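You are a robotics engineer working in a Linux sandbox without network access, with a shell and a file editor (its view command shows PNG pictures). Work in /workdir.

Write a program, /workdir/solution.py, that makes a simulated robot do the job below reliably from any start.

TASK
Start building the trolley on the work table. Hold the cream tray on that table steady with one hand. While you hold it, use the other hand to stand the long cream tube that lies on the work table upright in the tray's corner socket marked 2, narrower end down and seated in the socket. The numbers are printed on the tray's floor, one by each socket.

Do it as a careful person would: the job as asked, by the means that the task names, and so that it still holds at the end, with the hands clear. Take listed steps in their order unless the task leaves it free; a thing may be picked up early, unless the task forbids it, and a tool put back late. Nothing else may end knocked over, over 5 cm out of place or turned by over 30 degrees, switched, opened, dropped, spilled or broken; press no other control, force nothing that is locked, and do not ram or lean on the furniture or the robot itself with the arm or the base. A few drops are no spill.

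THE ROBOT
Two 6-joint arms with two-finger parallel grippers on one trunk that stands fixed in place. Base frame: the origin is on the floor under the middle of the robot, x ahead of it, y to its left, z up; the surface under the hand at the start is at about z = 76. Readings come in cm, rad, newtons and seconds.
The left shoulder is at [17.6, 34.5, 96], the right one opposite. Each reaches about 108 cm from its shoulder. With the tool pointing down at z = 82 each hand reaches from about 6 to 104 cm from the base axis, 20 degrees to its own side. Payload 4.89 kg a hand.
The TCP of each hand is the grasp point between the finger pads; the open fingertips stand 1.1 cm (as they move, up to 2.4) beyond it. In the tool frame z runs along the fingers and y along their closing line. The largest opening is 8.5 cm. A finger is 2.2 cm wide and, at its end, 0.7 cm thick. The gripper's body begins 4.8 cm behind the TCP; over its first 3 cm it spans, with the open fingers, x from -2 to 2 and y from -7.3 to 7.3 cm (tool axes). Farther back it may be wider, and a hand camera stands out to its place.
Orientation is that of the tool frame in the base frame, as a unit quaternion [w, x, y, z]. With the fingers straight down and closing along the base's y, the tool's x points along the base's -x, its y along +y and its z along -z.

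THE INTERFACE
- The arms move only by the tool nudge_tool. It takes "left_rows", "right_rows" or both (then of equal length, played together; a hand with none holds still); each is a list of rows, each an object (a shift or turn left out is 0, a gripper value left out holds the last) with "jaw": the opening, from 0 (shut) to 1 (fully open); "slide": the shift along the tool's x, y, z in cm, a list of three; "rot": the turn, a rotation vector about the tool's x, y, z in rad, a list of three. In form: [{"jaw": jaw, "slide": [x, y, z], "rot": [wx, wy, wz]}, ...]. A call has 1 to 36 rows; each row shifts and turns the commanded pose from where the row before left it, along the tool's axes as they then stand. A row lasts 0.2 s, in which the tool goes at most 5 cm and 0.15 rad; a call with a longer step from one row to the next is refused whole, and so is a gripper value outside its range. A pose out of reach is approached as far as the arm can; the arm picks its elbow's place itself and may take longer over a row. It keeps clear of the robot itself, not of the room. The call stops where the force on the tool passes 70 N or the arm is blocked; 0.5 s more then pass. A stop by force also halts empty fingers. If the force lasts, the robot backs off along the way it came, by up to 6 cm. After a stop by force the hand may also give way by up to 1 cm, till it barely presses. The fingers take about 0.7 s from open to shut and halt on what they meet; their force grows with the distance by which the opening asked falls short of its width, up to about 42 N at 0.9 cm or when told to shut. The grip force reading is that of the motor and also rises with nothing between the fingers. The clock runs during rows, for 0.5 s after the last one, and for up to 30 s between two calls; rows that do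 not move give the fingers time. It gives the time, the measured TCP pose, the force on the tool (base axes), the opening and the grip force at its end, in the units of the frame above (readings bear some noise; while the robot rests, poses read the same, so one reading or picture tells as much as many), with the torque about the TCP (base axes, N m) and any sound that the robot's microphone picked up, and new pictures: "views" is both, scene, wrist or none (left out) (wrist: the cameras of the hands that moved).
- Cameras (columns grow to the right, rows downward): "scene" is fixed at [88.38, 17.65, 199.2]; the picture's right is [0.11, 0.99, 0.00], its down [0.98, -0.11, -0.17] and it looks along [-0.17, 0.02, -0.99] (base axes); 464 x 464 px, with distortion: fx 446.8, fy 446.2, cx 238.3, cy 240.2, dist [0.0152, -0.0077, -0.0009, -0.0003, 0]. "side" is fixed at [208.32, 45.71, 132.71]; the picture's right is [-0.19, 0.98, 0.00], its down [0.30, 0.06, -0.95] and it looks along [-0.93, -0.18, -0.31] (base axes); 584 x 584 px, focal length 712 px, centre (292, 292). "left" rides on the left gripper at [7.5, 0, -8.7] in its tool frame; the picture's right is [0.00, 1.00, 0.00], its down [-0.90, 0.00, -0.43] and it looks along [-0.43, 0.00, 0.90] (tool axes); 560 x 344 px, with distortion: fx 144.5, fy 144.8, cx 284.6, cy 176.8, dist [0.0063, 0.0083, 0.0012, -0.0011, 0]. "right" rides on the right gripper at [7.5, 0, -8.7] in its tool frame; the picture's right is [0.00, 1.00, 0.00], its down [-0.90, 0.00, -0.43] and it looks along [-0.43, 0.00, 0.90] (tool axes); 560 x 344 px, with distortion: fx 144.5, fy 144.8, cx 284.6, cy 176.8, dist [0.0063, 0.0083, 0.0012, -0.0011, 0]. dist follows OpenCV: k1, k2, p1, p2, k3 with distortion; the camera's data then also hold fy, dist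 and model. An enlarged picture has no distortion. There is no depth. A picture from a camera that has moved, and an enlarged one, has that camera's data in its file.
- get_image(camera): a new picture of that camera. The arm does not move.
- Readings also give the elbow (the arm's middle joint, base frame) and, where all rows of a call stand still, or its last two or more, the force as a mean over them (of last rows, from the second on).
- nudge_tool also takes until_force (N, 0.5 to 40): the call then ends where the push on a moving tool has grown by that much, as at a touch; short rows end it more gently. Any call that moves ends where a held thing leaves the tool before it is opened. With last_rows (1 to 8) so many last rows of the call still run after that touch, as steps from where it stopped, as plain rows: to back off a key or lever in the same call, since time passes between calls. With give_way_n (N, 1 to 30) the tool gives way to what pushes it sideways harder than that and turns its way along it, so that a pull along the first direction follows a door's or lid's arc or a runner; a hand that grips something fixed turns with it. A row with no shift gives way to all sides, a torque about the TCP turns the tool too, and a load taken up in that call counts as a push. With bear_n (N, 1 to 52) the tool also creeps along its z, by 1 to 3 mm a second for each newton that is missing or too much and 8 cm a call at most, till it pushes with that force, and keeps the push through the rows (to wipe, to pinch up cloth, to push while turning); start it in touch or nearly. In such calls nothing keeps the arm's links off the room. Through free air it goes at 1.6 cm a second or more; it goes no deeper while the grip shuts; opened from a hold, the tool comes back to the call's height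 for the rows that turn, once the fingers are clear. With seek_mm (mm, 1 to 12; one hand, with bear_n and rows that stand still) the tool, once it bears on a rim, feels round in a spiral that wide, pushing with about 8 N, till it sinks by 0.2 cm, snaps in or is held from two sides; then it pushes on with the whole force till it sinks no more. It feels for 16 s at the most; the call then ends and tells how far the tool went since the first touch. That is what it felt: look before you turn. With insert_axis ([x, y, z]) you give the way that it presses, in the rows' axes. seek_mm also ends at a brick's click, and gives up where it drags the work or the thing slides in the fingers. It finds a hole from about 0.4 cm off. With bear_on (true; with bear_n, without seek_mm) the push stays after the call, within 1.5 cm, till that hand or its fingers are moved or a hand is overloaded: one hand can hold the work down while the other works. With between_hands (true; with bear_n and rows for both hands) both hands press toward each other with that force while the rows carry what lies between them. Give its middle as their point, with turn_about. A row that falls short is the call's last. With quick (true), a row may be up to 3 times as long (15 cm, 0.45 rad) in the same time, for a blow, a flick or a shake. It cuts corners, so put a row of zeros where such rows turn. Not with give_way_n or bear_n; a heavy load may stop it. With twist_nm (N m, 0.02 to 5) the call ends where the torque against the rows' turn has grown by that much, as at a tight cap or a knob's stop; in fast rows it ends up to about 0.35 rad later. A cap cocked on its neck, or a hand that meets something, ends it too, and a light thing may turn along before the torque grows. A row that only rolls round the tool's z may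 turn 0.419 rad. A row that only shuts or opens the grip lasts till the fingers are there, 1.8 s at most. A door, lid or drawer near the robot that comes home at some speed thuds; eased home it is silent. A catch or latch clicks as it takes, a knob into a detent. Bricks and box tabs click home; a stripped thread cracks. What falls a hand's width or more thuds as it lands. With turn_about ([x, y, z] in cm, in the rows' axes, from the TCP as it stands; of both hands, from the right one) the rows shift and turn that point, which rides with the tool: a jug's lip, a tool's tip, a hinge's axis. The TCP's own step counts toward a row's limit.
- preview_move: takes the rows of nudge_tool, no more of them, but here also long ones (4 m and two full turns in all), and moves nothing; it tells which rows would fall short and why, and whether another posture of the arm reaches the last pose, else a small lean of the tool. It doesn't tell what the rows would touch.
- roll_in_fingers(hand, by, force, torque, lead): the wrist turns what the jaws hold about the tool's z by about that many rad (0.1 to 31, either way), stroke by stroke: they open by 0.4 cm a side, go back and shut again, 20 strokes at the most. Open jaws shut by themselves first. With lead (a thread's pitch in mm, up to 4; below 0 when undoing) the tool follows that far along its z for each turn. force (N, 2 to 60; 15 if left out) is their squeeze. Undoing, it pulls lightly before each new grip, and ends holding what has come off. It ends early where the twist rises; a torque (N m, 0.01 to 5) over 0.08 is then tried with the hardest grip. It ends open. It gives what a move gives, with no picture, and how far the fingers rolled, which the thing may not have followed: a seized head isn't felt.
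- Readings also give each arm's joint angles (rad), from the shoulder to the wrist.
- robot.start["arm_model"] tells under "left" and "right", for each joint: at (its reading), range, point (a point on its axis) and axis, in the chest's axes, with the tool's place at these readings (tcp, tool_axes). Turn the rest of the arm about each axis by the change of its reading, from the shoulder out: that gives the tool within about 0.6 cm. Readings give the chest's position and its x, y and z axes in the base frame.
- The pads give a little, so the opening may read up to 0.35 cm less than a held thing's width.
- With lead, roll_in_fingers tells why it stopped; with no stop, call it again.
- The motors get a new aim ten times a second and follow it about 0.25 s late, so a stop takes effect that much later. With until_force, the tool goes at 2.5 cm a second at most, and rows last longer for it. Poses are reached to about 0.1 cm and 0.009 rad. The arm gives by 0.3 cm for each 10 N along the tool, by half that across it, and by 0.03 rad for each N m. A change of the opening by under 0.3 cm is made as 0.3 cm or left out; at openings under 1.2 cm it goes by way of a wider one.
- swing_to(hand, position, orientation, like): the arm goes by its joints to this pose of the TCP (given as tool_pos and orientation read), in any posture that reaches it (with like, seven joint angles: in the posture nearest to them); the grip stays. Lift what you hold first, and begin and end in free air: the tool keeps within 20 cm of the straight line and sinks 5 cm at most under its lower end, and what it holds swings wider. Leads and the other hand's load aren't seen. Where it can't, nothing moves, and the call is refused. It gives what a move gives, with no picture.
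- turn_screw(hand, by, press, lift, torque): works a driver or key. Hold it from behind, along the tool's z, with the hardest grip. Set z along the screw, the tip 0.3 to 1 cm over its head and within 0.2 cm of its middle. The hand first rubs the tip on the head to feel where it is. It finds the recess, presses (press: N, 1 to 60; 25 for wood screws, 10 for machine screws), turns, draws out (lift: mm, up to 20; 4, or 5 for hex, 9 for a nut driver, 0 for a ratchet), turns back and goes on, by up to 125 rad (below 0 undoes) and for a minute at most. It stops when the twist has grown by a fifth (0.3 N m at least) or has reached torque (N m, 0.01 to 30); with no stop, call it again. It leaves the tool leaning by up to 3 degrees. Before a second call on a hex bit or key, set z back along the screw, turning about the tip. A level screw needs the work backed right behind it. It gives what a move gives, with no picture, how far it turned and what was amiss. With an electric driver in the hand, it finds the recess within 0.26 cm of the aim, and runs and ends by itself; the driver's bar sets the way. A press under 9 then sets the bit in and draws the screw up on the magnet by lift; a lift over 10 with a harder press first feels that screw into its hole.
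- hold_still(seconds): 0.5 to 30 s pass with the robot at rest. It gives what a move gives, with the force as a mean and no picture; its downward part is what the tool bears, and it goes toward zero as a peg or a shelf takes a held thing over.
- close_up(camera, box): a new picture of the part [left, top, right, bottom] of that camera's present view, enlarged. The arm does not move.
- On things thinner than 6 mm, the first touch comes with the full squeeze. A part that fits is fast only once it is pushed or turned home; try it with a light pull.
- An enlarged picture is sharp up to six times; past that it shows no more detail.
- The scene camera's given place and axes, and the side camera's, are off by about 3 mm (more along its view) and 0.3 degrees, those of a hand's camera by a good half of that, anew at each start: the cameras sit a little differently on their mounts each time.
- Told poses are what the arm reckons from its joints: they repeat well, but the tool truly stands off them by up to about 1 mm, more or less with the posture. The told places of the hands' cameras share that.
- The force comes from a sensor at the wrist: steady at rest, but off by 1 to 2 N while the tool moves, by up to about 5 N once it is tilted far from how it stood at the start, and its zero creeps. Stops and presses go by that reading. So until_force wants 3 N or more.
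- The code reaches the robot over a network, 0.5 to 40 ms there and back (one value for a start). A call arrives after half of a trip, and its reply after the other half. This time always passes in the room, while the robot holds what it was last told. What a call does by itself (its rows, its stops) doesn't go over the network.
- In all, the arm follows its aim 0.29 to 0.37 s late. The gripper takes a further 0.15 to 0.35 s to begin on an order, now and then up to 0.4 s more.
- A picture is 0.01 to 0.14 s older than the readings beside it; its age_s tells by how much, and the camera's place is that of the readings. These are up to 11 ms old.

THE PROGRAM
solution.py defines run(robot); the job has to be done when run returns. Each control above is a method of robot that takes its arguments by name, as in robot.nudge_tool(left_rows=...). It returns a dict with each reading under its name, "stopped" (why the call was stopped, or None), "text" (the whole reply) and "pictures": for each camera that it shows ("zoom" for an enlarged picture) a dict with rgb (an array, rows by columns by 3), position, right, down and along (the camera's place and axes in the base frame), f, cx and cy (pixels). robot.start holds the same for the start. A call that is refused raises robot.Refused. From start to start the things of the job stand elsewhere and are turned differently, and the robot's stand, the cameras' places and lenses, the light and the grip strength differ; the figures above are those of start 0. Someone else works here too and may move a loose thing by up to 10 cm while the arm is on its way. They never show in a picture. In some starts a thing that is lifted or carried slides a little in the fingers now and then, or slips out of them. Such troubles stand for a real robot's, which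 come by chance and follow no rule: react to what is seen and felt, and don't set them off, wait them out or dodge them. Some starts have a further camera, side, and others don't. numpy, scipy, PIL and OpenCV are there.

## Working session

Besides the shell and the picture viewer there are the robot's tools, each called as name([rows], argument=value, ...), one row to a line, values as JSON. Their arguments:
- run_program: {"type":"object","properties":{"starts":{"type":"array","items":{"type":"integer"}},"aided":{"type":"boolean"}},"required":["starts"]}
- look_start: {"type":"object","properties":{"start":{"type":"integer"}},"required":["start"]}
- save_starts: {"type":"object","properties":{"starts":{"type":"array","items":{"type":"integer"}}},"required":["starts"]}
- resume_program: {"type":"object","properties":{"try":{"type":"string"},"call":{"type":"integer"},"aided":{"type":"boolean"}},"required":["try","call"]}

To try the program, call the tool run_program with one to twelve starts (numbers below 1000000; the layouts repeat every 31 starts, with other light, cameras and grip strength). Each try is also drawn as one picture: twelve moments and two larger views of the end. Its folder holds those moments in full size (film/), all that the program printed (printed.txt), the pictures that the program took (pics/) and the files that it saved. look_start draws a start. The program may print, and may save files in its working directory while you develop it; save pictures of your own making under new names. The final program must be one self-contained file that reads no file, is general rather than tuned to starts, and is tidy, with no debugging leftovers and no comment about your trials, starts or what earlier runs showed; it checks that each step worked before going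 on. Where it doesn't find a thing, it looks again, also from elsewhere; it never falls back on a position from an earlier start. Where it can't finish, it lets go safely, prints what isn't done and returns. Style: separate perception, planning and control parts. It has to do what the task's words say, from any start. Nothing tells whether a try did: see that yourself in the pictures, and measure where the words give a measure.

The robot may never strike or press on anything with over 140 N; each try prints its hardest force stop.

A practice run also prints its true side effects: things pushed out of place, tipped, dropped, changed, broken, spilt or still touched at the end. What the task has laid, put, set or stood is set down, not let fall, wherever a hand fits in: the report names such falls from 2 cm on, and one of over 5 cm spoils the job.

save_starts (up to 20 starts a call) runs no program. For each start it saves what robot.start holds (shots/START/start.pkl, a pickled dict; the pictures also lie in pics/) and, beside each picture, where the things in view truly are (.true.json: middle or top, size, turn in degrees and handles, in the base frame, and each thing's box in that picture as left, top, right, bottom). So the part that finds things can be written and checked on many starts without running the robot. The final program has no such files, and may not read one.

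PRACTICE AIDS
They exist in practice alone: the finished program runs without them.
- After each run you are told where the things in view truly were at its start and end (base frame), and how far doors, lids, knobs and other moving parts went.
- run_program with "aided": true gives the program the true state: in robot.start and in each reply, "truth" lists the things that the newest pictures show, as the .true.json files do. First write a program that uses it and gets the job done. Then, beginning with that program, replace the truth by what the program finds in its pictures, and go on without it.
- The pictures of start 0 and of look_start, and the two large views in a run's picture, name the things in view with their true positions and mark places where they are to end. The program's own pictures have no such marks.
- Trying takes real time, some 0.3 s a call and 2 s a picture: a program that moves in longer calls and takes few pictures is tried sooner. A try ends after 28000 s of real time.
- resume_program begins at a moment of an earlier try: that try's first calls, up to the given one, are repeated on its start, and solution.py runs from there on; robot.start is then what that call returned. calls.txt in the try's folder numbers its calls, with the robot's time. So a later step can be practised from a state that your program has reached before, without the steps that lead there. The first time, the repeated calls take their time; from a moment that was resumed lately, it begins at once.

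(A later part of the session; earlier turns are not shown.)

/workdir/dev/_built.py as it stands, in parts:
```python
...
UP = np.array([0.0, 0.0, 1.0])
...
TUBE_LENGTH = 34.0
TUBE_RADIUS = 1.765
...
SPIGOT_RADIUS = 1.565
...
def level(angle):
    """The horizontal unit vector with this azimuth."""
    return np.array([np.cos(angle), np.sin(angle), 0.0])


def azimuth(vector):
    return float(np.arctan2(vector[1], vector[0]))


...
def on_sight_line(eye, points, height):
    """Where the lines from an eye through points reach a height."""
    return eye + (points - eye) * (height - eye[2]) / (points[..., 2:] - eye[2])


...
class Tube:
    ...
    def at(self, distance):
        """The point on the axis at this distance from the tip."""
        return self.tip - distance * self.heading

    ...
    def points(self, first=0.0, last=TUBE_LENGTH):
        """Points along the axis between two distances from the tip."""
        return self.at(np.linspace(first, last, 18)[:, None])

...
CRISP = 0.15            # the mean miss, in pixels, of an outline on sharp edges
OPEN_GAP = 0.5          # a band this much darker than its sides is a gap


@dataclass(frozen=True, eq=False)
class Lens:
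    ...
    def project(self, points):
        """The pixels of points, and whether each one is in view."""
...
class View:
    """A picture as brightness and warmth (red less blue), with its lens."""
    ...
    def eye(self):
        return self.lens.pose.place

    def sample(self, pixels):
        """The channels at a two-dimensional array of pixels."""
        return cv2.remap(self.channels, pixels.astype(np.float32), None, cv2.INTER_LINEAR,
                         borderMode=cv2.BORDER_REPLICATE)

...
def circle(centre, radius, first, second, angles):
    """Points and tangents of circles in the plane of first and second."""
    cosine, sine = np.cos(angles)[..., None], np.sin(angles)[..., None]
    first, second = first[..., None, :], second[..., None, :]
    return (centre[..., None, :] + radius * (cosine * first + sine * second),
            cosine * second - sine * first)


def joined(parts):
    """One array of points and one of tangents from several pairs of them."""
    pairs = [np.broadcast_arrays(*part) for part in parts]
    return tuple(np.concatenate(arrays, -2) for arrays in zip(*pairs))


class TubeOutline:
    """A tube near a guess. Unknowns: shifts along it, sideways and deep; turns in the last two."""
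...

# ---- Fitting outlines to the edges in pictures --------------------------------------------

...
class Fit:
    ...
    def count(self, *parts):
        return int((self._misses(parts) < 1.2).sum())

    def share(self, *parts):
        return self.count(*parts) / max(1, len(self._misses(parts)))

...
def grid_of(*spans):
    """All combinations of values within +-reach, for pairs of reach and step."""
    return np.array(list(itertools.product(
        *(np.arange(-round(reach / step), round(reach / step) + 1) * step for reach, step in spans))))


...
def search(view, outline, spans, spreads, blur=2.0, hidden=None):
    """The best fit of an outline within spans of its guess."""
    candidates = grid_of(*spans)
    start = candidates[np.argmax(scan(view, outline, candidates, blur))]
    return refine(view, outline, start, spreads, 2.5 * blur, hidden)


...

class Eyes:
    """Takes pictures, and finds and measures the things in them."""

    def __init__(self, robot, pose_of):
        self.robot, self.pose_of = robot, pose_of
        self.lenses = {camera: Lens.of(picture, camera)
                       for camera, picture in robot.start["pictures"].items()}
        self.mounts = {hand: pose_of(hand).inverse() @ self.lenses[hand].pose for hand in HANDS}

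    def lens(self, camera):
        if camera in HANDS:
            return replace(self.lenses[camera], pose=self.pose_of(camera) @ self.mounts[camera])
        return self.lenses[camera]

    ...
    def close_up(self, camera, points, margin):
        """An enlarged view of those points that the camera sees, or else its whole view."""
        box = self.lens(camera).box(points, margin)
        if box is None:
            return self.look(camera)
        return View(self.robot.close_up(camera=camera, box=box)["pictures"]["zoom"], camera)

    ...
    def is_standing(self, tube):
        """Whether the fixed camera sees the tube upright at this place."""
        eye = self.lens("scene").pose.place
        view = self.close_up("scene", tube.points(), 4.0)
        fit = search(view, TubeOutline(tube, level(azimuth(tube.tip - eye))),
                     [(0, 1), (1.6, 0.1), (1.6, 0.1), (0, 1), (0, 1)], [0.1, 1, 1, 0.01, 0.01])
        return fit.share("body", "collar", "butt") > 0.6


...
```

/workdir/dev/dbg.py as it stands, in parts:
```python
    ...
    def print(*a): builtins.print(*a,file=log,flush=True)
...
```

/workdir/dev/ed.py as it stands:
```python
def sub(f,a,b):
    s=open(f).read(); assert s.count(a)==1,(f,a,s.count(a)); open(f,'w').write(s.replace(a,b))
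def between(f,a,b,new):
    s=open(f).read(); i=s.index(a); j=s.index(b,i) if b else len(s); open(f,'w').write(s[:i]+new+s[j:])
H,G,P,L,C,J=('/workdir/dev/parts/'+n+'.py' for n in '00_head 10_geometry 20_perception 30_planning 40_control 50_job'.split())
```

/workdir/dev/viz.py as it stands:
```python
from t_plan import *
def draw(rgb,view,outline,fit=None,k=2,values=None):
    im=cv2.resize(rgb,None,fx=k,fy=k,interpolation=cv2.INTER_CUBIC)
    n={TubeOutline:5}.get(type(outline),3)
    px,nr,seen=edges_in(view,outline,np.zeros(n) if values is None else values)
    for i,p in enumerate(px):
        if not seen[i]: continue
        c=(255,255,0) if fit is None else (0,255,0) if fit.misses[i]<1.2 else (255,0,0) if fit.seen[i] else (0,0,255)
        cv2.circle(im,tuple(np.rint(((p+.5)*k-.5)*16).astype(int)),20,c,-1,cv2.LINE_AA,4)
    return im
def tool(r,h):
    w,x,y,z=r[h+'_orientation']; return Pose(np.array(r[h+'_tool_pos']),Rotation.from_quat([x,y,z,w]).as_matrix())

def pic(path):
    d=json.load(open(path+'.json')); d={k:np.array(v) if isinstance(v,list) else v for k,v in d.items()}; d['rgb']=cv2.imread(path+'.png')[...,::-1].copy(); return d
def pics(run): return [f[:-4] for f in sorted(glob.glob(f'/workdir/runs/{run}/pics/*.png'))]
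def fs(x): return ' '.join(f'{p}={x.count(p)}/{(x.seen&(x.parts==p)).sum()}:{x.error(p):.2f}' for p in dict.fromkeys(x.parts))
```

View /tmp/a.png

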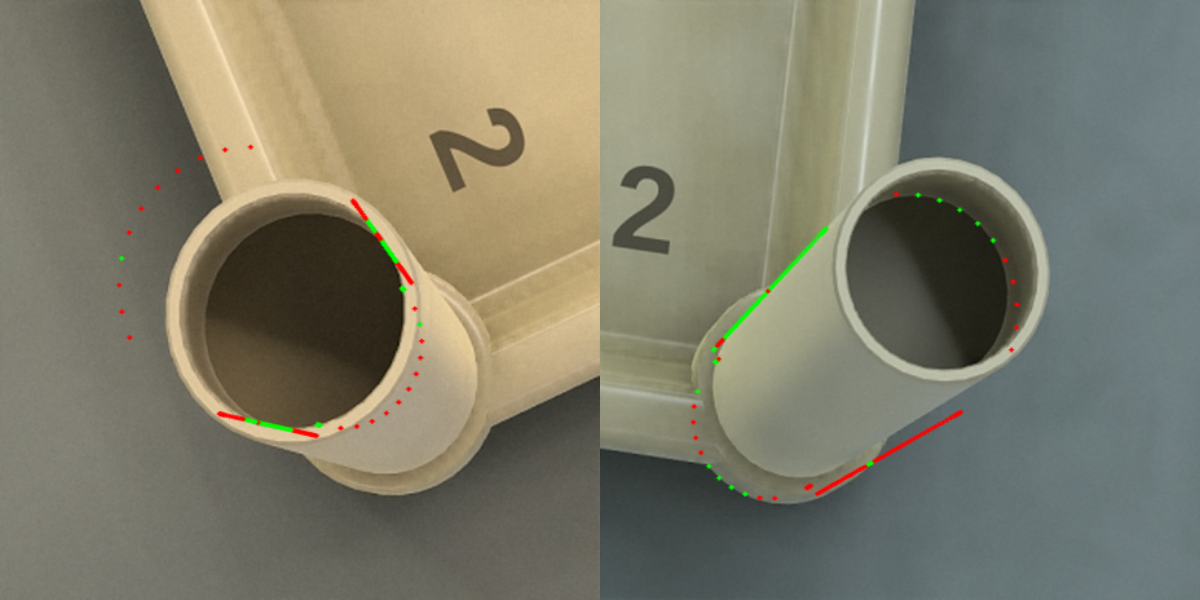

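```bash
cd /workdir/dev; python - <<'EOF'
from ed import *
sub(P,'''# ---- Fitting outlines to the edges''','''class TopOutline:
    """The open upper end of a standing tube near a guess. Unknowns: two level shifts."""

    RING = np.linspace(0, 2 * np.pi, 40, endpoint=False)
    PARTS = np.repeat(["outside", "bore"], len(RING))

    def __init__(self, guess):
        self.guess = guess

    def thing(self, values):
        return self.guess + values @ np.eye(3)[:2]

    def edges(self, values, eye):
        return joined([circle(self.thing(values), radius, level(0), level(np.pi / 2), self.RING)
                       for radius in (TUBE_RADIUS, SPIGOT_RADIUS)])


# ---- Fitting outlines to the edges''')
between(P,'''        """Whether the fixed camera sees the tube upright at this place."""''',None,'''        """Whether the fixed camera sees the upper end of this upright tube where it belongs."""
        top = tube.at(TUBE_LENGTH)
        fit = search(self.close_up("scene", top[None], 6.0), TopOutline(top),
                     [(2.0, 0.04), (2.0, 0.04)], [1, 1], 1.5)
        return fit.share("bore") > 0.75 and fit.share("outside") > 0.5
''')
EOF
cat > /tmp/t.py <<'EOF'
from viz import *
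import re
for f in sorted(glob.glob('/workdir/runs/02[0-3]*/log.txt')):
    run=f.split('/')[3]; L=open(f).read(); m=re.search(r'# pic (\d+) scene.*\n.*\nis_standing',L)
    if not m: continue
    ps=[x for x in pics(run) if '/000_' not in x]; d=pic(ps[int(m[1])-1])
    mouth=np.array(re.findall(r'enter -> \[ *([-\d.]+) +([-\d.]+) +([-\d.]+)',L)[-1],float); top=mouth+32*UP
    def test(d):
        k=464/12*np.linalg.norm(top-d['position'])/d['f']
        d=dict(d); d['rgb']=cv2.resize(d['rgb'],None,fx=k,fy=k,interpolation=cv2.INTER_AREA if k<1 else cv2.INTER_CUBIC)
        for n in ('f','cx','cy'): d[n]=d[n]*k
        v=View(d,'scene'); return search(v,TopOutline(top),[(2.0, 0.04), (2.0, 0.04)], [1, 1], 1.5)
    a=test(d); b=test(pic(ps[1]))
    print(run,fs(a),(a.thing-top).round(2)[:2],'| empty',fs(b))
EOF
python - < /tmp/t.py
```

```text
020_start100 outside=11/40:1.58 bore=21/40:1.13 [-0.29  0.2 ] | empty outside=0/13:2.00 bore=0/12:2.00
020_start101 outside=7/40:1.54 bore=39/40:0.52 [-0.04  1.17] | empty outside=0/0:2.00 bore=0/0:2.00
020_start102 outside=13/40:1.45 bore=18/40:1.28 [0.95 0.32] | empty outside=0/40:2.00 bore=0/40:2.00
020_start103 outside=2/40:1.91 bore=32/40:0.69 [-0.32 -0.26] | empty outside=0/0:2.00 bore=0/0:2.00
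020_start104 outside=1/40:1.70 bore=25/40:0.75 [ 0.48 -0.51] | empty outside=0/11:2.00 bore=0/10:2.00
020_start105 outside=23/40:1.34 bore=23/40:1.00 [ 0.07 -0.04] | empty outside=9/18:1.28 bore=7/18:1.37
020_start106 outside=15/40:1.37 bore=10/40:1.44 [-0.42 -0.41] | empty outside=0/0:2.00 bore=0/0:2.00
020_start107 outside=21/40:1.17 bore=39/40:0.43 [-0.08 -0.5 ] | empty outside=3/24:1.81 bore=2/24:1.84
020_start108 outside=18/40:1.33 bore=15/40:1.42 [0.33 0.14] | empty outside=2/16:1.77 bore=2/15:1.78
020_start109 outside=3/40:1.80 bore=22/40:0.98 [-0.68 -0.58] | empty outside=0/0:2.00 bore=0/0:2.00
020_start110 outside=21/40:1.18 bore=20/40:1.27 [ 0.24 -0.89] | empty outside=1/40:1.93 bore=2/40:1.91
021_start112 outside=3/40:1.79 bore=24/40:0.89 [-0.61  0.1 ] | empty outside=0/0:2.00 bore=0/0:2.00
021_start113 outside=3/40:1.72 bore=40/40:0.42 [-0.2  -0.59] | empty outside=2/14:1.79 bore=4/13:1.52
021_start114 outside=4/40:1.85 bore=25/40:0.93 [-0.57  0.46] | empty outside=0/0:2.00 bore=0/0:2.00
021_start115 outside=17/40:1.32 bore=11/40:1.48 [ 0.79 -0.77] | empty outside=0/13:2.00 bore=0/12:2.00
021_start116 outside=27/40:1.09 bore=18/40:1.12 [-0.04  0.18] | empty outside=8/24:1.54 bore=4/24:1.79
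021_start117 outside=19/40:1.17 bore=19/40:1.10 [0.3  0.02] | empty outside=1/36:1.96 bore=5/40:1.79
021_start118 outside=6/40:1.73 bore=22/40:0.94 [-0.24  0.14] | empty outside=0/0:2.00 bore=0/0:2.00
021_start119 outside=19/40:1.13 bore=12/40:1.41 [-0.33  0.64] | empty outside=2/40:1.92 bore=5/40:1.77
021_start120 outside=9/40:1.62 bore=21/40:1.12 [ 0.61 -0.06] | empty outside=0/0:2.00 bore=0/0:2.00
021_start121 outside=20/40:1.15 bore=19/40:1.28 [0.86 0.14] | empty outside=3/40:1.86 bore=5/40:1.77
021_start122 outside=7/40:1.61 bore=21/40:1.03 [0.67 0.27] | empty outside=0/8:2.00 bore=0/5:2.00
021_start123 outside=1/40:1.82 bore=26/40:0.88 [0.31 0.48] | empty outside=0/15:2.00 bore=0/14:2.00
022_start124 outside=12/40:1.49 bore=17/40:1.31 [-0.09  0.21] | empty outside=5/40:1.78 bore=6/40:1.75
022_start125 outside=20/40:1.20 bore=20/40:1.30 [0.15 0.02] | empty outside=4/21:1.75 bore=3/21:1.74
022_start126 outside=3/40:1.78 bore=23/40:1.03 [-0.27  0.42] | empty outside=0/0:2.00 bore=0/0:2.00
022_start127 outside=14/40:1.35 bore=10/40:1.51 [-0.04 -0.62] | empty outside=0/19:2.00 bore=0/19:2.00
022_start128 outside=19/40:1.21 bore=16/40:1.35 [-0.77 -0.15] | empty outside=0/14:2.00 bore=0/14:2.00
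022_start129 outside=4/40:1.64 bore=31/40:0.71 [-0.02  0.19] | empty outside=0/0:2.00 bore=0/0:2.00
022_start130 outside=20/40:1.21 bore=18/40:1.18 [ 0.13 -0.11] | empty outside=1/40:1.92 bore=23/40:1.04
022_start131 outside=7/40:1.73 bore=40/40:0.36 [-0.34 -0.24] | empty outside=0/0:2.00 bore=0/0:2.00
022_start132 outside=4/40:1.68 bore=24/40:0.94 [-0.53 -0.18] | empty outside=0/12:2.00 bore=0/10:2.00
022_start133 outside=18/40:1.22 bore=12/40:1.40 [-0.04 -1.31] | empty outside=0/13:2.00 bore=0/13:2.00
022_start134 outside=5/40:1.59 bore=32/40:0.65 [0.32 0.44] | empty outside=0/0:2.00 bore=0/0:2.00
022_start135 outside=4/40:1.64 bore=25/40:0.87 [ 0.65 -0.1 ] | empty outside=0/27:2.00 bore=0/28:2.00
023_start136 outside=9/40:1.56 bore=40/40:0.48 [-0.18 -0.1 ] | empty outside=0/0:2.00 bore=0/0:2.00
023_start137 outside=5/40:1.73 bore=40/40:0.30 [-0.27  0.67] | empty outside=0/0:2.00 bore=0/0:2.00
023_start138 outside=6/40:1.59 bore=40/40:0.39 [0.61 0.14] | empty outside=0/14:2.00 bore=0/12:2.00
023_start139 outside=6/40:1.73 bore=25/40:0.88 [-0.59 -0.03] | empty outside=0/0:2.00 bore=0/0:2.00
023_start140 outside=12/40:1.44 bore=12/40:1.47 [-0.32 -0.1 ] | empty outside=0/0:2.00 bore=0/0:2.00
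023_start141 outside=16/40:1.44 bore=22/40:0.96 [ 0.03 -0.41] | empty outside=2/40:1.91 bore=3/40:1.84
023_start142 outside=6/40:1.61 bore=33/40:0.65 [0.05 0.32] | empty outside=0/0:2.00 bore=0/0:2.00
023_start143 outside=8/40:1.70 bore=23/40:1.01 [-0.02  0.16] | empty outside=0/0:2.00 bore=0/0:2.00
023_start144 outside=7/40:1.61 bore=30/40:0.65 [-0.41 -0.22] | empty outside=0/0:2.00 bore=0/0:2.00
023_start145 outside=16/40:1.33 bore=13/40:1.40 [-0.28 -0.03] | empty outside=0/0:2.00 bore=0/0:2.00
023_start146 outside=18/40:1.17 bore=21/40:1.13 [ 0.15 -0.1 ] | empty outside=11/40:1.57 bore=3/40:1.84
023_start147 outside=33/40:0.62 bore=26/40:0.83 [ 0.4  -0.41] | empty outside=4/16:1.59 bore=3/15:1.63
```

```bash
cd /workdir/dev; python - <<'EOF'
from ed import *
between(P,'class TopOutline:','# ---- Fitting outlines to the edges','')
sub(P,'''class Eyes:''','''def bore_darkness(view, top):
    """How much darker than its rim a standing tube's bore is all round, if it ends near this place."""
    centres = top + grid_of((2.0, 0.05), (2.0, 0.05), (0, 1))
    angles = np.linspace(0, 2 * np.pi, 24, endpoint=False)
    rim, bore = (view.sample(view.lens.project(circle(centres, radius, *np.eye(3)[:2], angles)[0])[0])
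                 for radius in (TUBE_RADIUS - 0.1, TUBE_RADIUS - 0.35))
    return float(np.percentile(np.log(rim[..., 0] / bore[..., 0]), 10, axis=1).max())


class Eyes:''')
between(P,'''        fit = search(self.close_up("scene", top[None], 6.0)''',None,'''        return bore_darkness(self.close_up("scene", top[None], 5.0), top) > OPEN_BORE
''')
sub(P,'''OPEN_GAP = 0.5 ''','''OPEN_BORE = 0.15        # and a disc this much darker than its rim is an opening
OPEN_GAP = 0.5 ''')
EOF
cat > /tmp/t.py <<'EOF'
from viz import *
import re
for f in sorted(glob.glob('/workdir/runs/02[0-3]*/log.txt')):
    run=f.split('/')[3]; L=open(f).read(); m=re.search(r'# pic (\d+) scene.*\n.*\nis_standing',L)
    if not m: continue
    ps=[x for x in pics(run) if '/000_' not in x]; d=pic(ps[int(m[1])-1])
    mouth=np.array(re.findall(r'enter -> \[ *([-\d.]+) +([-\d.]+) +([-\d.]+)',L)[-1],float); top=mouth+32*UP
    v=View(d,'scene'); e=View(pic(ps[1]),'scene')
    print(run[-3:],round(bore_darkness(v,top),2),round(bore_darkness(e,top),2),round(bore_darkness(e,on_sight_line(e.eye,mouth,top[2])),2),end=' | ')
EOF
python - < /tmp/t.py
```

```text
100 0.46 -0.0 0.01 | 101 0.39 -0.0 0.02 | 102 0.56 -0.0 0.01 | 103 0.37 -0.01 0.08 | 104 0.47 -0.0 0.01 | 105 0.52 0.0 0.01 | 106 0.48 0.0 0.01 | 107 0.62 0.01 0.01 | 108 0.62 0.0 0.01 | 109 0.37 -0.0 0.02 | 110 0.49 0.01 0.01 | 112 0.45 -0.0 0.02 | 113 0.46 0.0 0.0 | 114 0.41 -0.01 0.03 | 115 0.57 -0.0 0.01 | 116 0.69 0.01 0.01 | 117 0.74 0.01 0.01 | 118 0.34 0.0 0.02 | 119 0.48 -0.01 0.01 | 120 0.45 -0.0 0.02 | 121 0.63 0.0 0.01 | 122 0.47 -0.0 0.01 | 123 0.56 -0.0 0.02 | 124 0.75 -0.0 0.01 | 125 0.59 -0.01 0.01 | 126 0.37 0.0 0.03 | 127 0.44 0.0 0.02 | 128 0.53 -0.0 0.01 | 129 0.43 -0.0 0.01 | 130 0.73 0.01 0.02 | 131 0.5 -0.0 0.01 | 132 0.57 -0.01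 0.0 | 133 0.47 0.0 0.01 | 134 0.41 -0.0 0.02 | 135 0.42 -0.0 0.0 | 136 0.52 -0.0 0.01 | 137 0.44 -0.0 0.02 | 138 0.42 0.0 0.02 | 139 0.39 -0.0 0.04 | 140 0.43 -0.0 0.01 | 141 0.55 0.0 0.01 | 142 0.39 0.0 0.02 | 143 0.44 -0.01 0.01 | 144 0.4 0.0 0.01 | 145 0.41 -0.0 0.01 | 146 0.65 0.0 0.0 | 147 0.71 0.01 0.01 | 
```

```bash
cd /workdir/dev; python - <<'EOF'
from ed import *
between(P,'''        """Whether the fixed camera sees the upper end''',None,'''        """Whether the fixed camera sees this upright tube: its open upper end, or else its sides."""
        view = self.close_up("scene", tube.points(), 4.0)
        if bore_darkness(view, tube.at(TUBE_LENGTH)) > OPEN_BORE:
            return True
        fit = search(view, TubeOutline(tube, level(azimuth(tube.tip - view.eye))),
                     [(0, 1), (1.6, 0.1), (1.6, 0.1), (0, 1), (0, 1)], [0.1, 1, 1, 0.01, 0.01])
        return fit.count("body") >= 20 and fit.share("body", "collar", "butt") > 0.7
''')
sub(P,'''OPEN_BORE = 0.15        # and a disc this much darker than its rim is an opening
OPEN_GAP = 0.5          # a band this much darker than its sides is a gap
''','''OPEN_GAP = 0.5          # a band this much darker than its sides is a gap
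OPEN_BORE = 0.18        # a disc this much darker than its rim is an opening
''')
EOF
for s in 022_start128 022_start132; do grep -B22 -A25 "isn't seen in the" ../runs/$s/log.txt | cut -c1-230; echo; done
```

```text
    tube_under -> Tube([50.46  3.51 77.76],[-0.865  0.502  0.   ])
    | t=64.0 left n=8 [60.77, -2.44, 78.82] F=[-0.5, -0.8, 0.4] w=8.51 g=0.0 
      # pic 12 left f=277
      refine -> Fit(Tube([50.47  3.53 77.32],[-0.865  0.502  0.001]) body=24/24:0.07 spigot=12/12:0.12 collar=0/0:2.00 tip=11/11:0.18 butt=0/0:2.00)
    tube_under -> Tube([50.47  3.53 77.76],[-0.865  0.502  0.   ])
    | t=66.2 left n=3 [60.77, -2.45, 78.78] F=[-0.5, -1.1, 1.2] w=3.45 g=43.2 
    | t=68.3 left n=7 [60.76, -2.49, 87.73] F=[0.4, -1.2, -1.1] w=3.45 g=43.6 
  measure_held 
      # pic 13 left f=317
      refine -> Fit(Tube([50.52  3.65 86.27],[-0.863  0.506 -0.001]) body=24/24:0.06 spigot=12/12:0.09 collar=0/0:2.00 tip=11/11:0.18 butt=0/0:2.00)
    tube_in -> Tube([9.61 0.16 7.23],[0.866 0.003 0.501])
  | t=72.8 left n=18 [79.69, 38.65, 86.93] F=[-0.3, -1.0, -0.6] w=3.45 g=43.6 
  | t=77.2 left n=18 [72.22, 38.89, 95.47] F=[1.6, -0.5, -0.2] w=3.45 g=43.7 
  | t=80.0 left n=11 [98.96, 39.28, 95.67] F=[2.0, -1.0, -0.6] w=3.47 g=13.2 
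  measure_held 
      # pic 14 left f=329
      refine -> Fit(Tube([100.46  38.92  83.34],[ 0.035 -0.019 -0.999]) body=8/25:1.43 spigot=8/8:0.41 collar=0/0:2.00 tip=0/0:2.00 butt=0/0:2.00)
      # pic 15 left f=144
      refine -> Fit(Tube([100.98  38.88  82.02],[ 0.162 -0.043 -0.986]) body=18/28:0.82 spigot=12/12:0.20 collar=0/0:2.00 tip=2/11:1.65 butt=0/0:2.00)
      # pic 16 left f=246
      refine -> Fit(Tube([101.03  38.87  81.8 ],[ 0.172 -0.042 -0.984]) body=17/30:1.08 spigot=12/12:0.20 collar=0/0:2.00 tip=0/4:2.00 butt=0/0:2.00)
    tube_in -> None
Trouble: the tube isn't seen in the left hand.
withdraw 
  | t=83.1 left n=3 [98.97, 39.31, 95.69] F=[2.8, -1.0, 0.1] w=3.63 g=41.0 
  put_back 
    # pic 17 scene f=337
      # pic 18 scene f=797
      refine -> Fit(Tray([79.71 41.98],49.7,s=[109.45  38.38]) ring=78/80:0.71 wall=97/128:0.68)
    find_tray -> Tray([79.71 41.98],49.7,s=[109.45  38.38])
    | t=88.1 left n=11 [72.24, 39.06, 95.85] F=[4.4, 0.0, 8.9] w=3.63 g=40.2 
    | t=92.4 left n=18 [79.7, 38.51, 86.51] F=[0.2, -1.0, -0.7] w=3.63 g=40.6 
    lay Tube([53.14 11.99 77.76],[-0.707  0.707  0.   ])
      | t=96.3 left n=16 [61.69, 3.59, 87.77] F=[0.1, -1.4, -0.3] w=3.63 g=40.6 
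      | t=100.3 left n=17 [61.59, 3.44, 79.58] F=[0.8, -1.7, 0.3] w=3.63 g=40.6 
      | t=102.2 left n=6 [61.54, 3.52, 78.51] F=[-0.3, -1.2, 1.8] w=3.63 g=40.7 
      | t=104.3 left n=3 [61.55, 3.52, 78.49] F=[-0.5, -1.5, 0.1] w=8.49 g=0.1 
  | t=106.3 left n=7 [61.57, 3.49, 87.45] F=[-0.3, -1.8, -0.6] w=8.49 g=0.0 
  | t=111.2 left n=21 [41.55, 61.89, 108.27] F=[0.3, -0.4, -0.4] w=8.49 g=0.0 
survey 
  # pic 19 scene f=337
    # pic 20 scene f=793
    refine -> Fit(Tray([79.69 41.99],49.7,s=[109.43  38.38]) ring=75/80:0.72 wall=99/128:0.62)
  find_tray -> Tray([79.69 41.99],49.7,s=[109.43  38.38])
    # pic 21 scene f=1424
    refine -> Fit(Tube([46.98 15.25 77.73],[-0.704  0.711 -0.   ]) body=88/88:0.03 spigot=12/12:0.09 collar=12/12:0.04 tip=11/11:0.07 butt=11/11:0.04)
    refine -> Fit(Tube([46.98 15.25 77.72],[-0.703  0.711  0.   ]) body=88/88:0.03 spigot=12/12:0.09 collar=12/12:0.04 tip=11/11:0.08 butt=11/11:0.04)
    refine -> Fit(Tube([46.98 15.25 77.72],[-0.703  0.711  0.   ]) body=88/88:0.03 spigot=12/12:0.09 collar=12/12:0.04 tip=11/11:0.08 butt=11/11:0.04)

    | t=217.5 right n=3 [64.28, 17.45, 79.85] F=[0.5, 0.5, 0.7] w=1.8 g=24.5 
  hold_tray -> Tray([80.23 40.12],122.6,s=[92.4  67.49])
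  enter [92.4  67.49 80.5 ] Roles(left,23,0.72)
    is_caught 0.38
      | t=218.6 left n=2 [87.55, 58.59, 96.28] F=[0.6, 1.0, -1.9] w=3.4 g=25.0 
    is_caught -> False
    | t=221.5 left n=11 [92.5, 67.35, 96.57] F=[0.3, -2.1, -0.5] w=3.48 g=24.9 
      # pic 44 left f=779
      refine -> Fit([92.99 68.81 80.94] ring=0/4:2.00 bore=0/3:2.00)
      refine -> Fit(Tube([92.43 67.16 83.71],[ 0.005 -0.02  -1.   ]) body=0/2:2.00 spigot=0/12:2.00 collar=0/0:2.00 tip=0/2:2.00 butt=0/0:2.00)
    mouth_and_tip -> (None, False)
    is_caught 1.20
      | t=223.5 left n=5 [92.54, 67.34, 97.74] F=[0.6, 0.5, -2.0] w=3.48 g=25.5 
    is_caught -> False
    measure_held 
        # pic 45 left f=230
        refine -> Fit(Tube([89.63 65.67 84.5 ],[-0.172 -0.119 -0.978]) body=26/26:0.21 spigot=0/0:2.00 collar=0/0:2.00 tip=0/0:2.00 butt=0/0:2.00)
        # pic 46 left f=144
        refine -> Fit(Tube([89.82 65.79 85.77],[-0.18  -0.122 -0.976]) body=22/22:0.23 spigot=0/5:2.00 collar=0/0:2.00 tip=0/0:2.00 butt=0/0:2.00)
        # pic 47 left f=241
        refine -> Fit(Tube([89.83 65.78 85.46],[-0.168 -0.118 -0.979]) body=24/24:0.24 spigot=0/3:2.00 collar=0/0:2.00 tip=0/0:2.00 butt=0/0:2.00)
      tube_in -> None
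Trouble: the tube isn't seen in the left hand.
withdraw 
  | t=226.4 left n=3 [92.54, 67.33, 97.74] F=[0.4, 0.7, -1.8] w=3.48 g=25.4 
  | t=228.1 right n=3 [64.31, 17.52, 79.76] F=[0.4, -0.1, 0.2] w=5.0 g=0.1 
  | t=230.0 right n=6 [64.27, 17.47, 87.58] F=[0.2, -0.3, 0.4] w=5.0 g=0.1 
  | t=236.1 right n=27 [41.38, -62.06, 107.65] F=[0.8, -0.6, 0.0] w=5.0 g=0.0 
  put_back 
    # pic 48 scene f=386
      # pic 49 scene f=806
      refine -> Fit(Tray([79.01 40.64],124.7,s=[90.18 68.43]) ring=71/80:0.68 wall=111/128:0.65)
    find_tray -> Tray([79.01 40.64],124.7,s=[90.18 68.43])
    | t=240.7 left n=12 [73.07, 46.59, 96.41] F=[0.5, 1.9, -1.7] w=3.48 g=25.0 
    | t=245.0 left n=18 [79.34, 49.26, 85.42] F=[-0.1, -1.2, -0.4] w=3.4 g=24.9 
    lay Tube([59.1  63.17 77.76],[-0.707 -0.707  0.   ])
      | t=247.9 left n=11 [67.63, 71.59, 87.71] F=[-1.1, -1.3, -1.0] w=3.4 g=24.9 
      | t=252.0 left n=17 [67.73, 71.6, 79.7] F=[-1.3, -0.6, 1.4] w=3.4 g=24.6 
      | t=254.3 left n=7 [67.58, 71.67, 78.56] F=[-1.5, -0.5, 1.6] w=3.4 g=24.7 stopped in row 7 (left hand): the force 
      | t=256.4 left n=3 [67.56, 71.67, 78.54] F=[-0.9, -0.5, 0.6] w=8.52 g=0.2 
  | t=258.3 left n=6 [67.57, 71.7, 87.52] F=[-1.6, -0.9, -0.5] w=8.52 g=0.0 
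  | t=261.4 left n=12 [41.45, 62.05, 107.97] F=[0.2, -0.1, -0.5] w=8.52 g=0.0 
survey 
  # pic 50 scene f=386
    # pic 51 scene f=806
    refine -> Fit(Tray([78.98 40.68],124.7,s=[90.14 68.48]) ring=80/80:0.55 wall=114/128:0.62)
  find_tray -> Tray([78.98 40.68],124.7,s=[90.14 68.48])
    # pic 52 scene f=1134
```

```bash
cd /workdir/dev; grep -B42 "isn't seen in the" ../runs/022_start132/log.txt | head -22 | cut -c1-230; python - <<'EOF'
from viz import *
def P(run,n): return [x for x in pics(run) if '/000_' not in x][n-1]
t=[]
for run,ns in (('022_start128',(13,15,16)),('022_start132',(42,44,46))):
    row=[]
    for n in ns:
        im=cv2.imread(P(run,n)+'.png'); k=min(480/im.shape[1],400/im.shape[0]); im=cv2.resize(im,None,fx=k,fy=k); c=np.zeros((400,480,3),np.uint8); c[:im.shape[0],:im.shape[1]]=im; row.append(c)
    t.append(np.hstack(row))
cv2.imwrite('/tmp/a.png',np.vstack(t))
EOF
```

```text
    tube_in -> Tube([9.77 0.15 7.07],[0.855 0.008 0.519])
  | t=193.5 left n=4 [79.44, 48.26, 86.47] F=[-0.4, -1.1, -0.4] w=3.44 g=24.3 
  | t=197.9 left n=18 [72.93, 45.45, 95.5] F=[0.1, 1.3, -1.2] w=3.44 g=24.3 
  | t=200.4 left n=9 [87.55, 58.56, 95.95] F=[0.7, -0.1, -1.3] w=3.4 g=24.8 
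  measure_held 
      # pic 40 left f=280
      refine -> Fit(Tube([88.55 61.05 83.36],[ 0.026  0.173 -0.985]) body=13/26:1.08 spigot=1/12:1.70 collar=0/0:2.00 tip=0/0:2.00 butt=0/0:2.00)
      # pic 41 left f=144
      refine -> Fit(Tube([85.96 60.32 83.61],[-0.117  0.137 -0.984]) body=19/24:0.62 spigot=12/12:0.30 collar=0/0:2.00 tip=1/6:1.68 butt=0/0:2.00)
      # pic 42 left f=226
      refine -> Fit(Tube([85.81 60.28 83.33],[-0.125  0.129 -0.984]) body=19/26:0.80 spigot=12/12:0.41 collar=0/0:2.00 tip=1/2:1.01 butt=0/0:2.00)
      refine -> Fit(Tube([85.42 59.8  84.53],[-0.25   0.07  -0.966]) body=7/22:1.43 spigot=12/12:0.56 collar=0/0:2.00 tip=2/11:1.70 butt=0/0:2.00)
    tube_in -> Tube([12.34  0.17  3.6 ],[0.958 0.004 0.287])
  hold_tray Roles(left,23,0.72)
    | t=204.3 right n=3 [41.48, -62.06, 107.89] F=[0.6, -0.6, 0.4] w=5.04 g=0.2 
    | t=210.4 right n=27 [64.03, 17.25, 88.83] F=[0.8, -0.4, 0.3] w=5.04 g=0.0 
      # pic 43 right f=144
    tray_under -> Tray([80.23 40.12],122.6,s=[92.4  67.49])
    | t=213.5 right n=12 [64.18, 17.32, 83.27] F=[0.5, -0.3, 0.6] w=5.04 g=0.1 
    | t=215.6 right n=7 [64.26, 17.44, 79.82] F=[0.0, -0.3, -0.1] w=5.04 g=0.0 
    | t=217.5 right n=3 [64.28, 17.45, 79.85] F=[0.5, 0.5, 0.7] w=1.8 g=24.5 
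  hold_tray -> Tray([80.23 40.12],122.6,s=[92.4  67.49])
```

View /tmp/a.png

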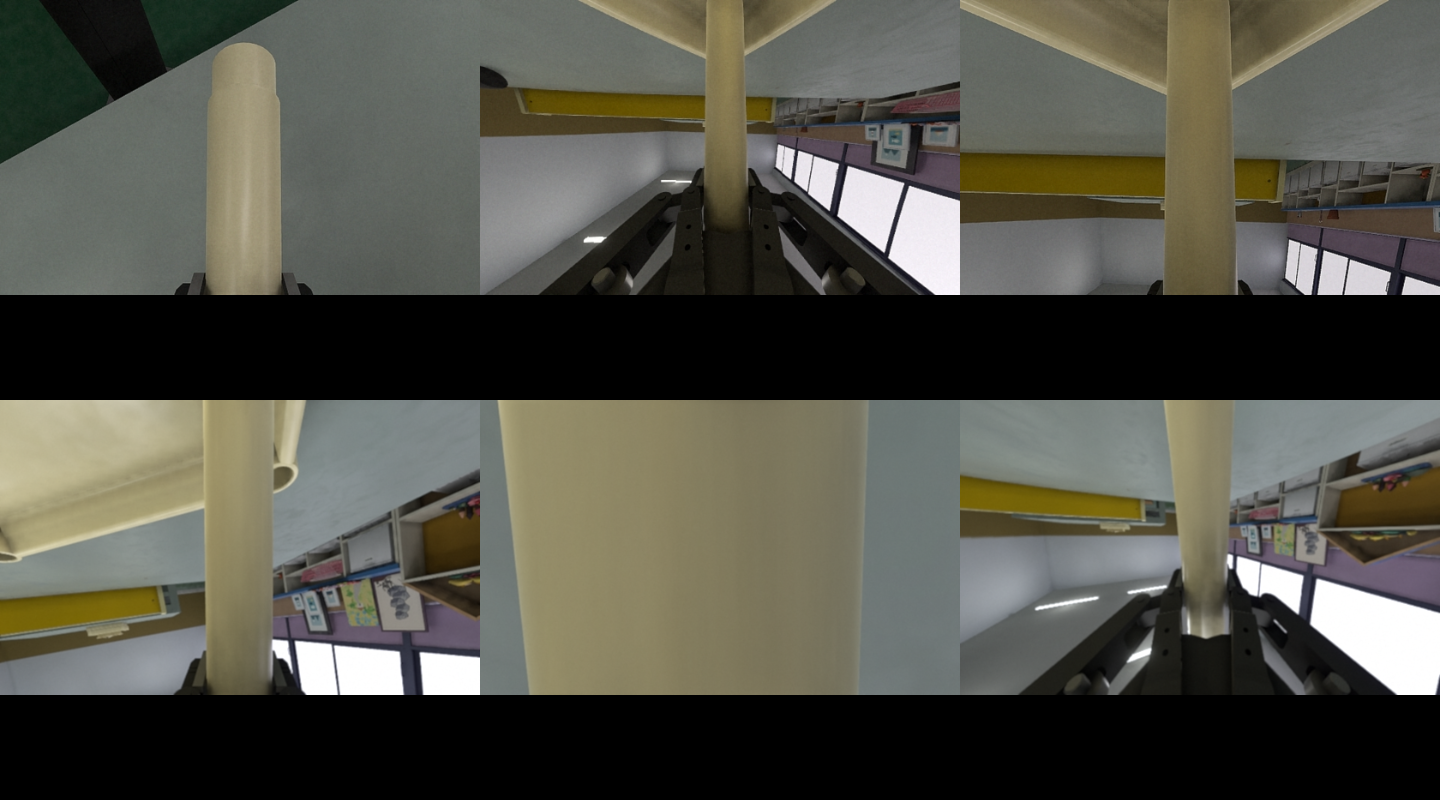

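```bash
cd /workdir/dev; python - <<'EOF'
import glob,re,numpy as np
for f in sorted(glob.glob('/workdir/runs/02[0-3]*/log.txt')):
    L=open(f).read().split('\n'); out=[]; z=0
    for i,l in enumerate(L):
        m=re.search(r'\| t=\S+ \w+ n=\d+ \[.*?, .*?, (.*?)\]',l)
        if m: z=float(m[1])
        if 'tube_in ->' in l:
            m=re.findall(r'\[(.*?)\]',l)
            if not m: out.append('None'); continue
            t,h=(np.array(x.split(),float) for x in m); r=re.search(r'tip=(\d+/\d+)',L[i-1])[1]; b=re.search(r'body=(\d+/\d+)',L[i-1])[1]
            out.append(f"{'U' if z>93 else 'L'}({t@h-12:+.1f},{np.arctan2(h[2],h[0])-np.radians(30):+.2f}{'' if r=='11/11' else ' tip'+r+' b'+b})")
    print(f.split('/')[3][-3:],' '.join(out))
EOF
```

```text
100 L(+0.1,-0.00 tip10/11 b24/24) U(+0.5,+0.08)
101 L(-0.0,-0.00) U(-0.0,+0.00 tip10/11 b24/24)
102 L(+0.1,-0.02) U(+0.5,-0.03) U(+0.4,-0.03)
103 L(-0.0,+0.01) U(-0.2,+0.01)
104 L(-0.1,-0.00) L(-0.1,-0.07) L(-0.0,+0.00) U(+0.3,+0.05) U(+0.3,+0.04)
105 L(-0.0,-0.01) U(+0.2,+0.03) U(+0.1,+0.02)
106 L(-0.0,+0.00) U(+0.1,-0.02 tip10/11 b23/24)
107 L(+0.1,-0.00) L(-0.0,+0.00) U(+0.1,-0.13 tip10/10 b24/24) U(+0.6,-0.14)
108 L(+0.1,-0.00) U(-0.0,-0.01)
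109 L(-0.0,-0.01) L(-0.0,-0.00) U(-0.2,-0.00)
110 L(-0.0,-0.01) U(-0.1,-0.01)
111 L(+0.1,-0.01) U(+0.2,-0.28)
112 L(+0.1,-0.00) U(+0.1,+0.00)
113 L(-0.0,-0.00) U(+0.3,-0.10 tip0/11 b24/24)
114 L(+0.0,-0.00) U(+0.0,+0.00)
115 L(+0.0,-0.01) L(+0.1,+0.04) U(+0.1,+0.01 tip10/11 b14/24)
116 L(-0.1,-0.00) U(-0.0,-0.09 tip10/11 b24/24)
117 L(+0.0,-0.00) U(+0.3,-0.01 tip6/11 b21/24) U(+0.8,+0.02)
118 L(+0.1,-0.01) U(+0.1,-0.00 tip10/11 b22/24)
119 L(+0.0,-0.01) U(+0.1,-0.01 tip10/11 b24/24)
120 L(+0.1,-0.00) U(+0.1,+0.01 tip10/11 b24/24)
121 L(+0.0,+0.00) U(+0.0,+0.02 tip10/11 b23/24)
122 L(+0.1,-0.00) U(+0.0,-0.04)
123 L(-0.0,-0.01) U(-0.1,-0.01)
124 L(+0.0,-0.00) L(-0.0,+0.00) L(-0.0,-0.00) U(+0.0,+0.00 tip10/11 b24/24) U(+0.3,+0.00)
125 L(+0.0,-0.00) U(-0.0,-0.02)
126 L(+0.1,-0.00) U(+0.1,-0.01 tip9/11 b24/24)
127 L(+0.1,-0.00) U(+0.1,+0.00)
128 L(-0.1,+0.00) None L(-0.0,+0.00) U(-0.0,-0.16 tip7/11 b13/24)
129 L(+0.1,-0.00) U(+0.1,+0.01 tip10/11 b24/24)
130 L(-0.1,-0.14) L(-0.0,+0.00) U(-0.1,-0.06 tip9/11 b24/24)
131 L(+0.0,-0.01) U(-0.1,-0.10 tip10/11 b23/24) U(-0.3,-0.12 tip10/11 b15/22)
132 L(+0.0,-0.00) L(+0.0,+0.02 tip10/11 b12/24) U(+0.9,-0.23 tip2/11 b7/22) None L(-0.0,+0.01) U(-0.1,-0.02 tip10/11 b20/24)
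133 L(+0.0,+0.00) U(-0.0,-0.05)
134 L(+0.1,-0.00) U(+0.0,-0.07)
135 L(-0.0,-0.05) U(-0.0,-0.04 tip10/11 b23/24)
136 L(+0.0,-0.01) U(+0.0,-0.00)
137 L(+0.1,-0.01) U(+0.1,-0.00 tip10/11 b22/24) U(+0.0,-0.04 tip9/11 b22/24)
138 L(+0.1,+0.00) U(+0.1,+0.00)
139 L(+0.1,-0.00) U(+0.1,+0.00)
140 L(+0.0,-0.00) U(-0.0,-0.04)
141 L(-0.0,-0.00) U(+0.0,-0.01)
142 L(-0.0,-0.00) U(-0.0,+0.00)
143 L(-0.0,-0.01) U(-0.2,-0.17 tip8/8 b23/24) U(+0.1,-0.22 tip2/11 b15/24)
144 L(+0.0,-0.00) U(+0.5,+0.04 tip1/11 b23/24)
145 L(+0.0,-0.01) L(+0.0,+0.02) L(+0.1,-0.03 tip0/11 b24/24) U(-0.1,-0.13 tip8/11 b18/24) U(+0.8,+0.01)
146 L(+0.0,-0.02) U(+0.0,-0.01)
147 L(+0.1,+0.00) U(+0.1,+0.00)
```

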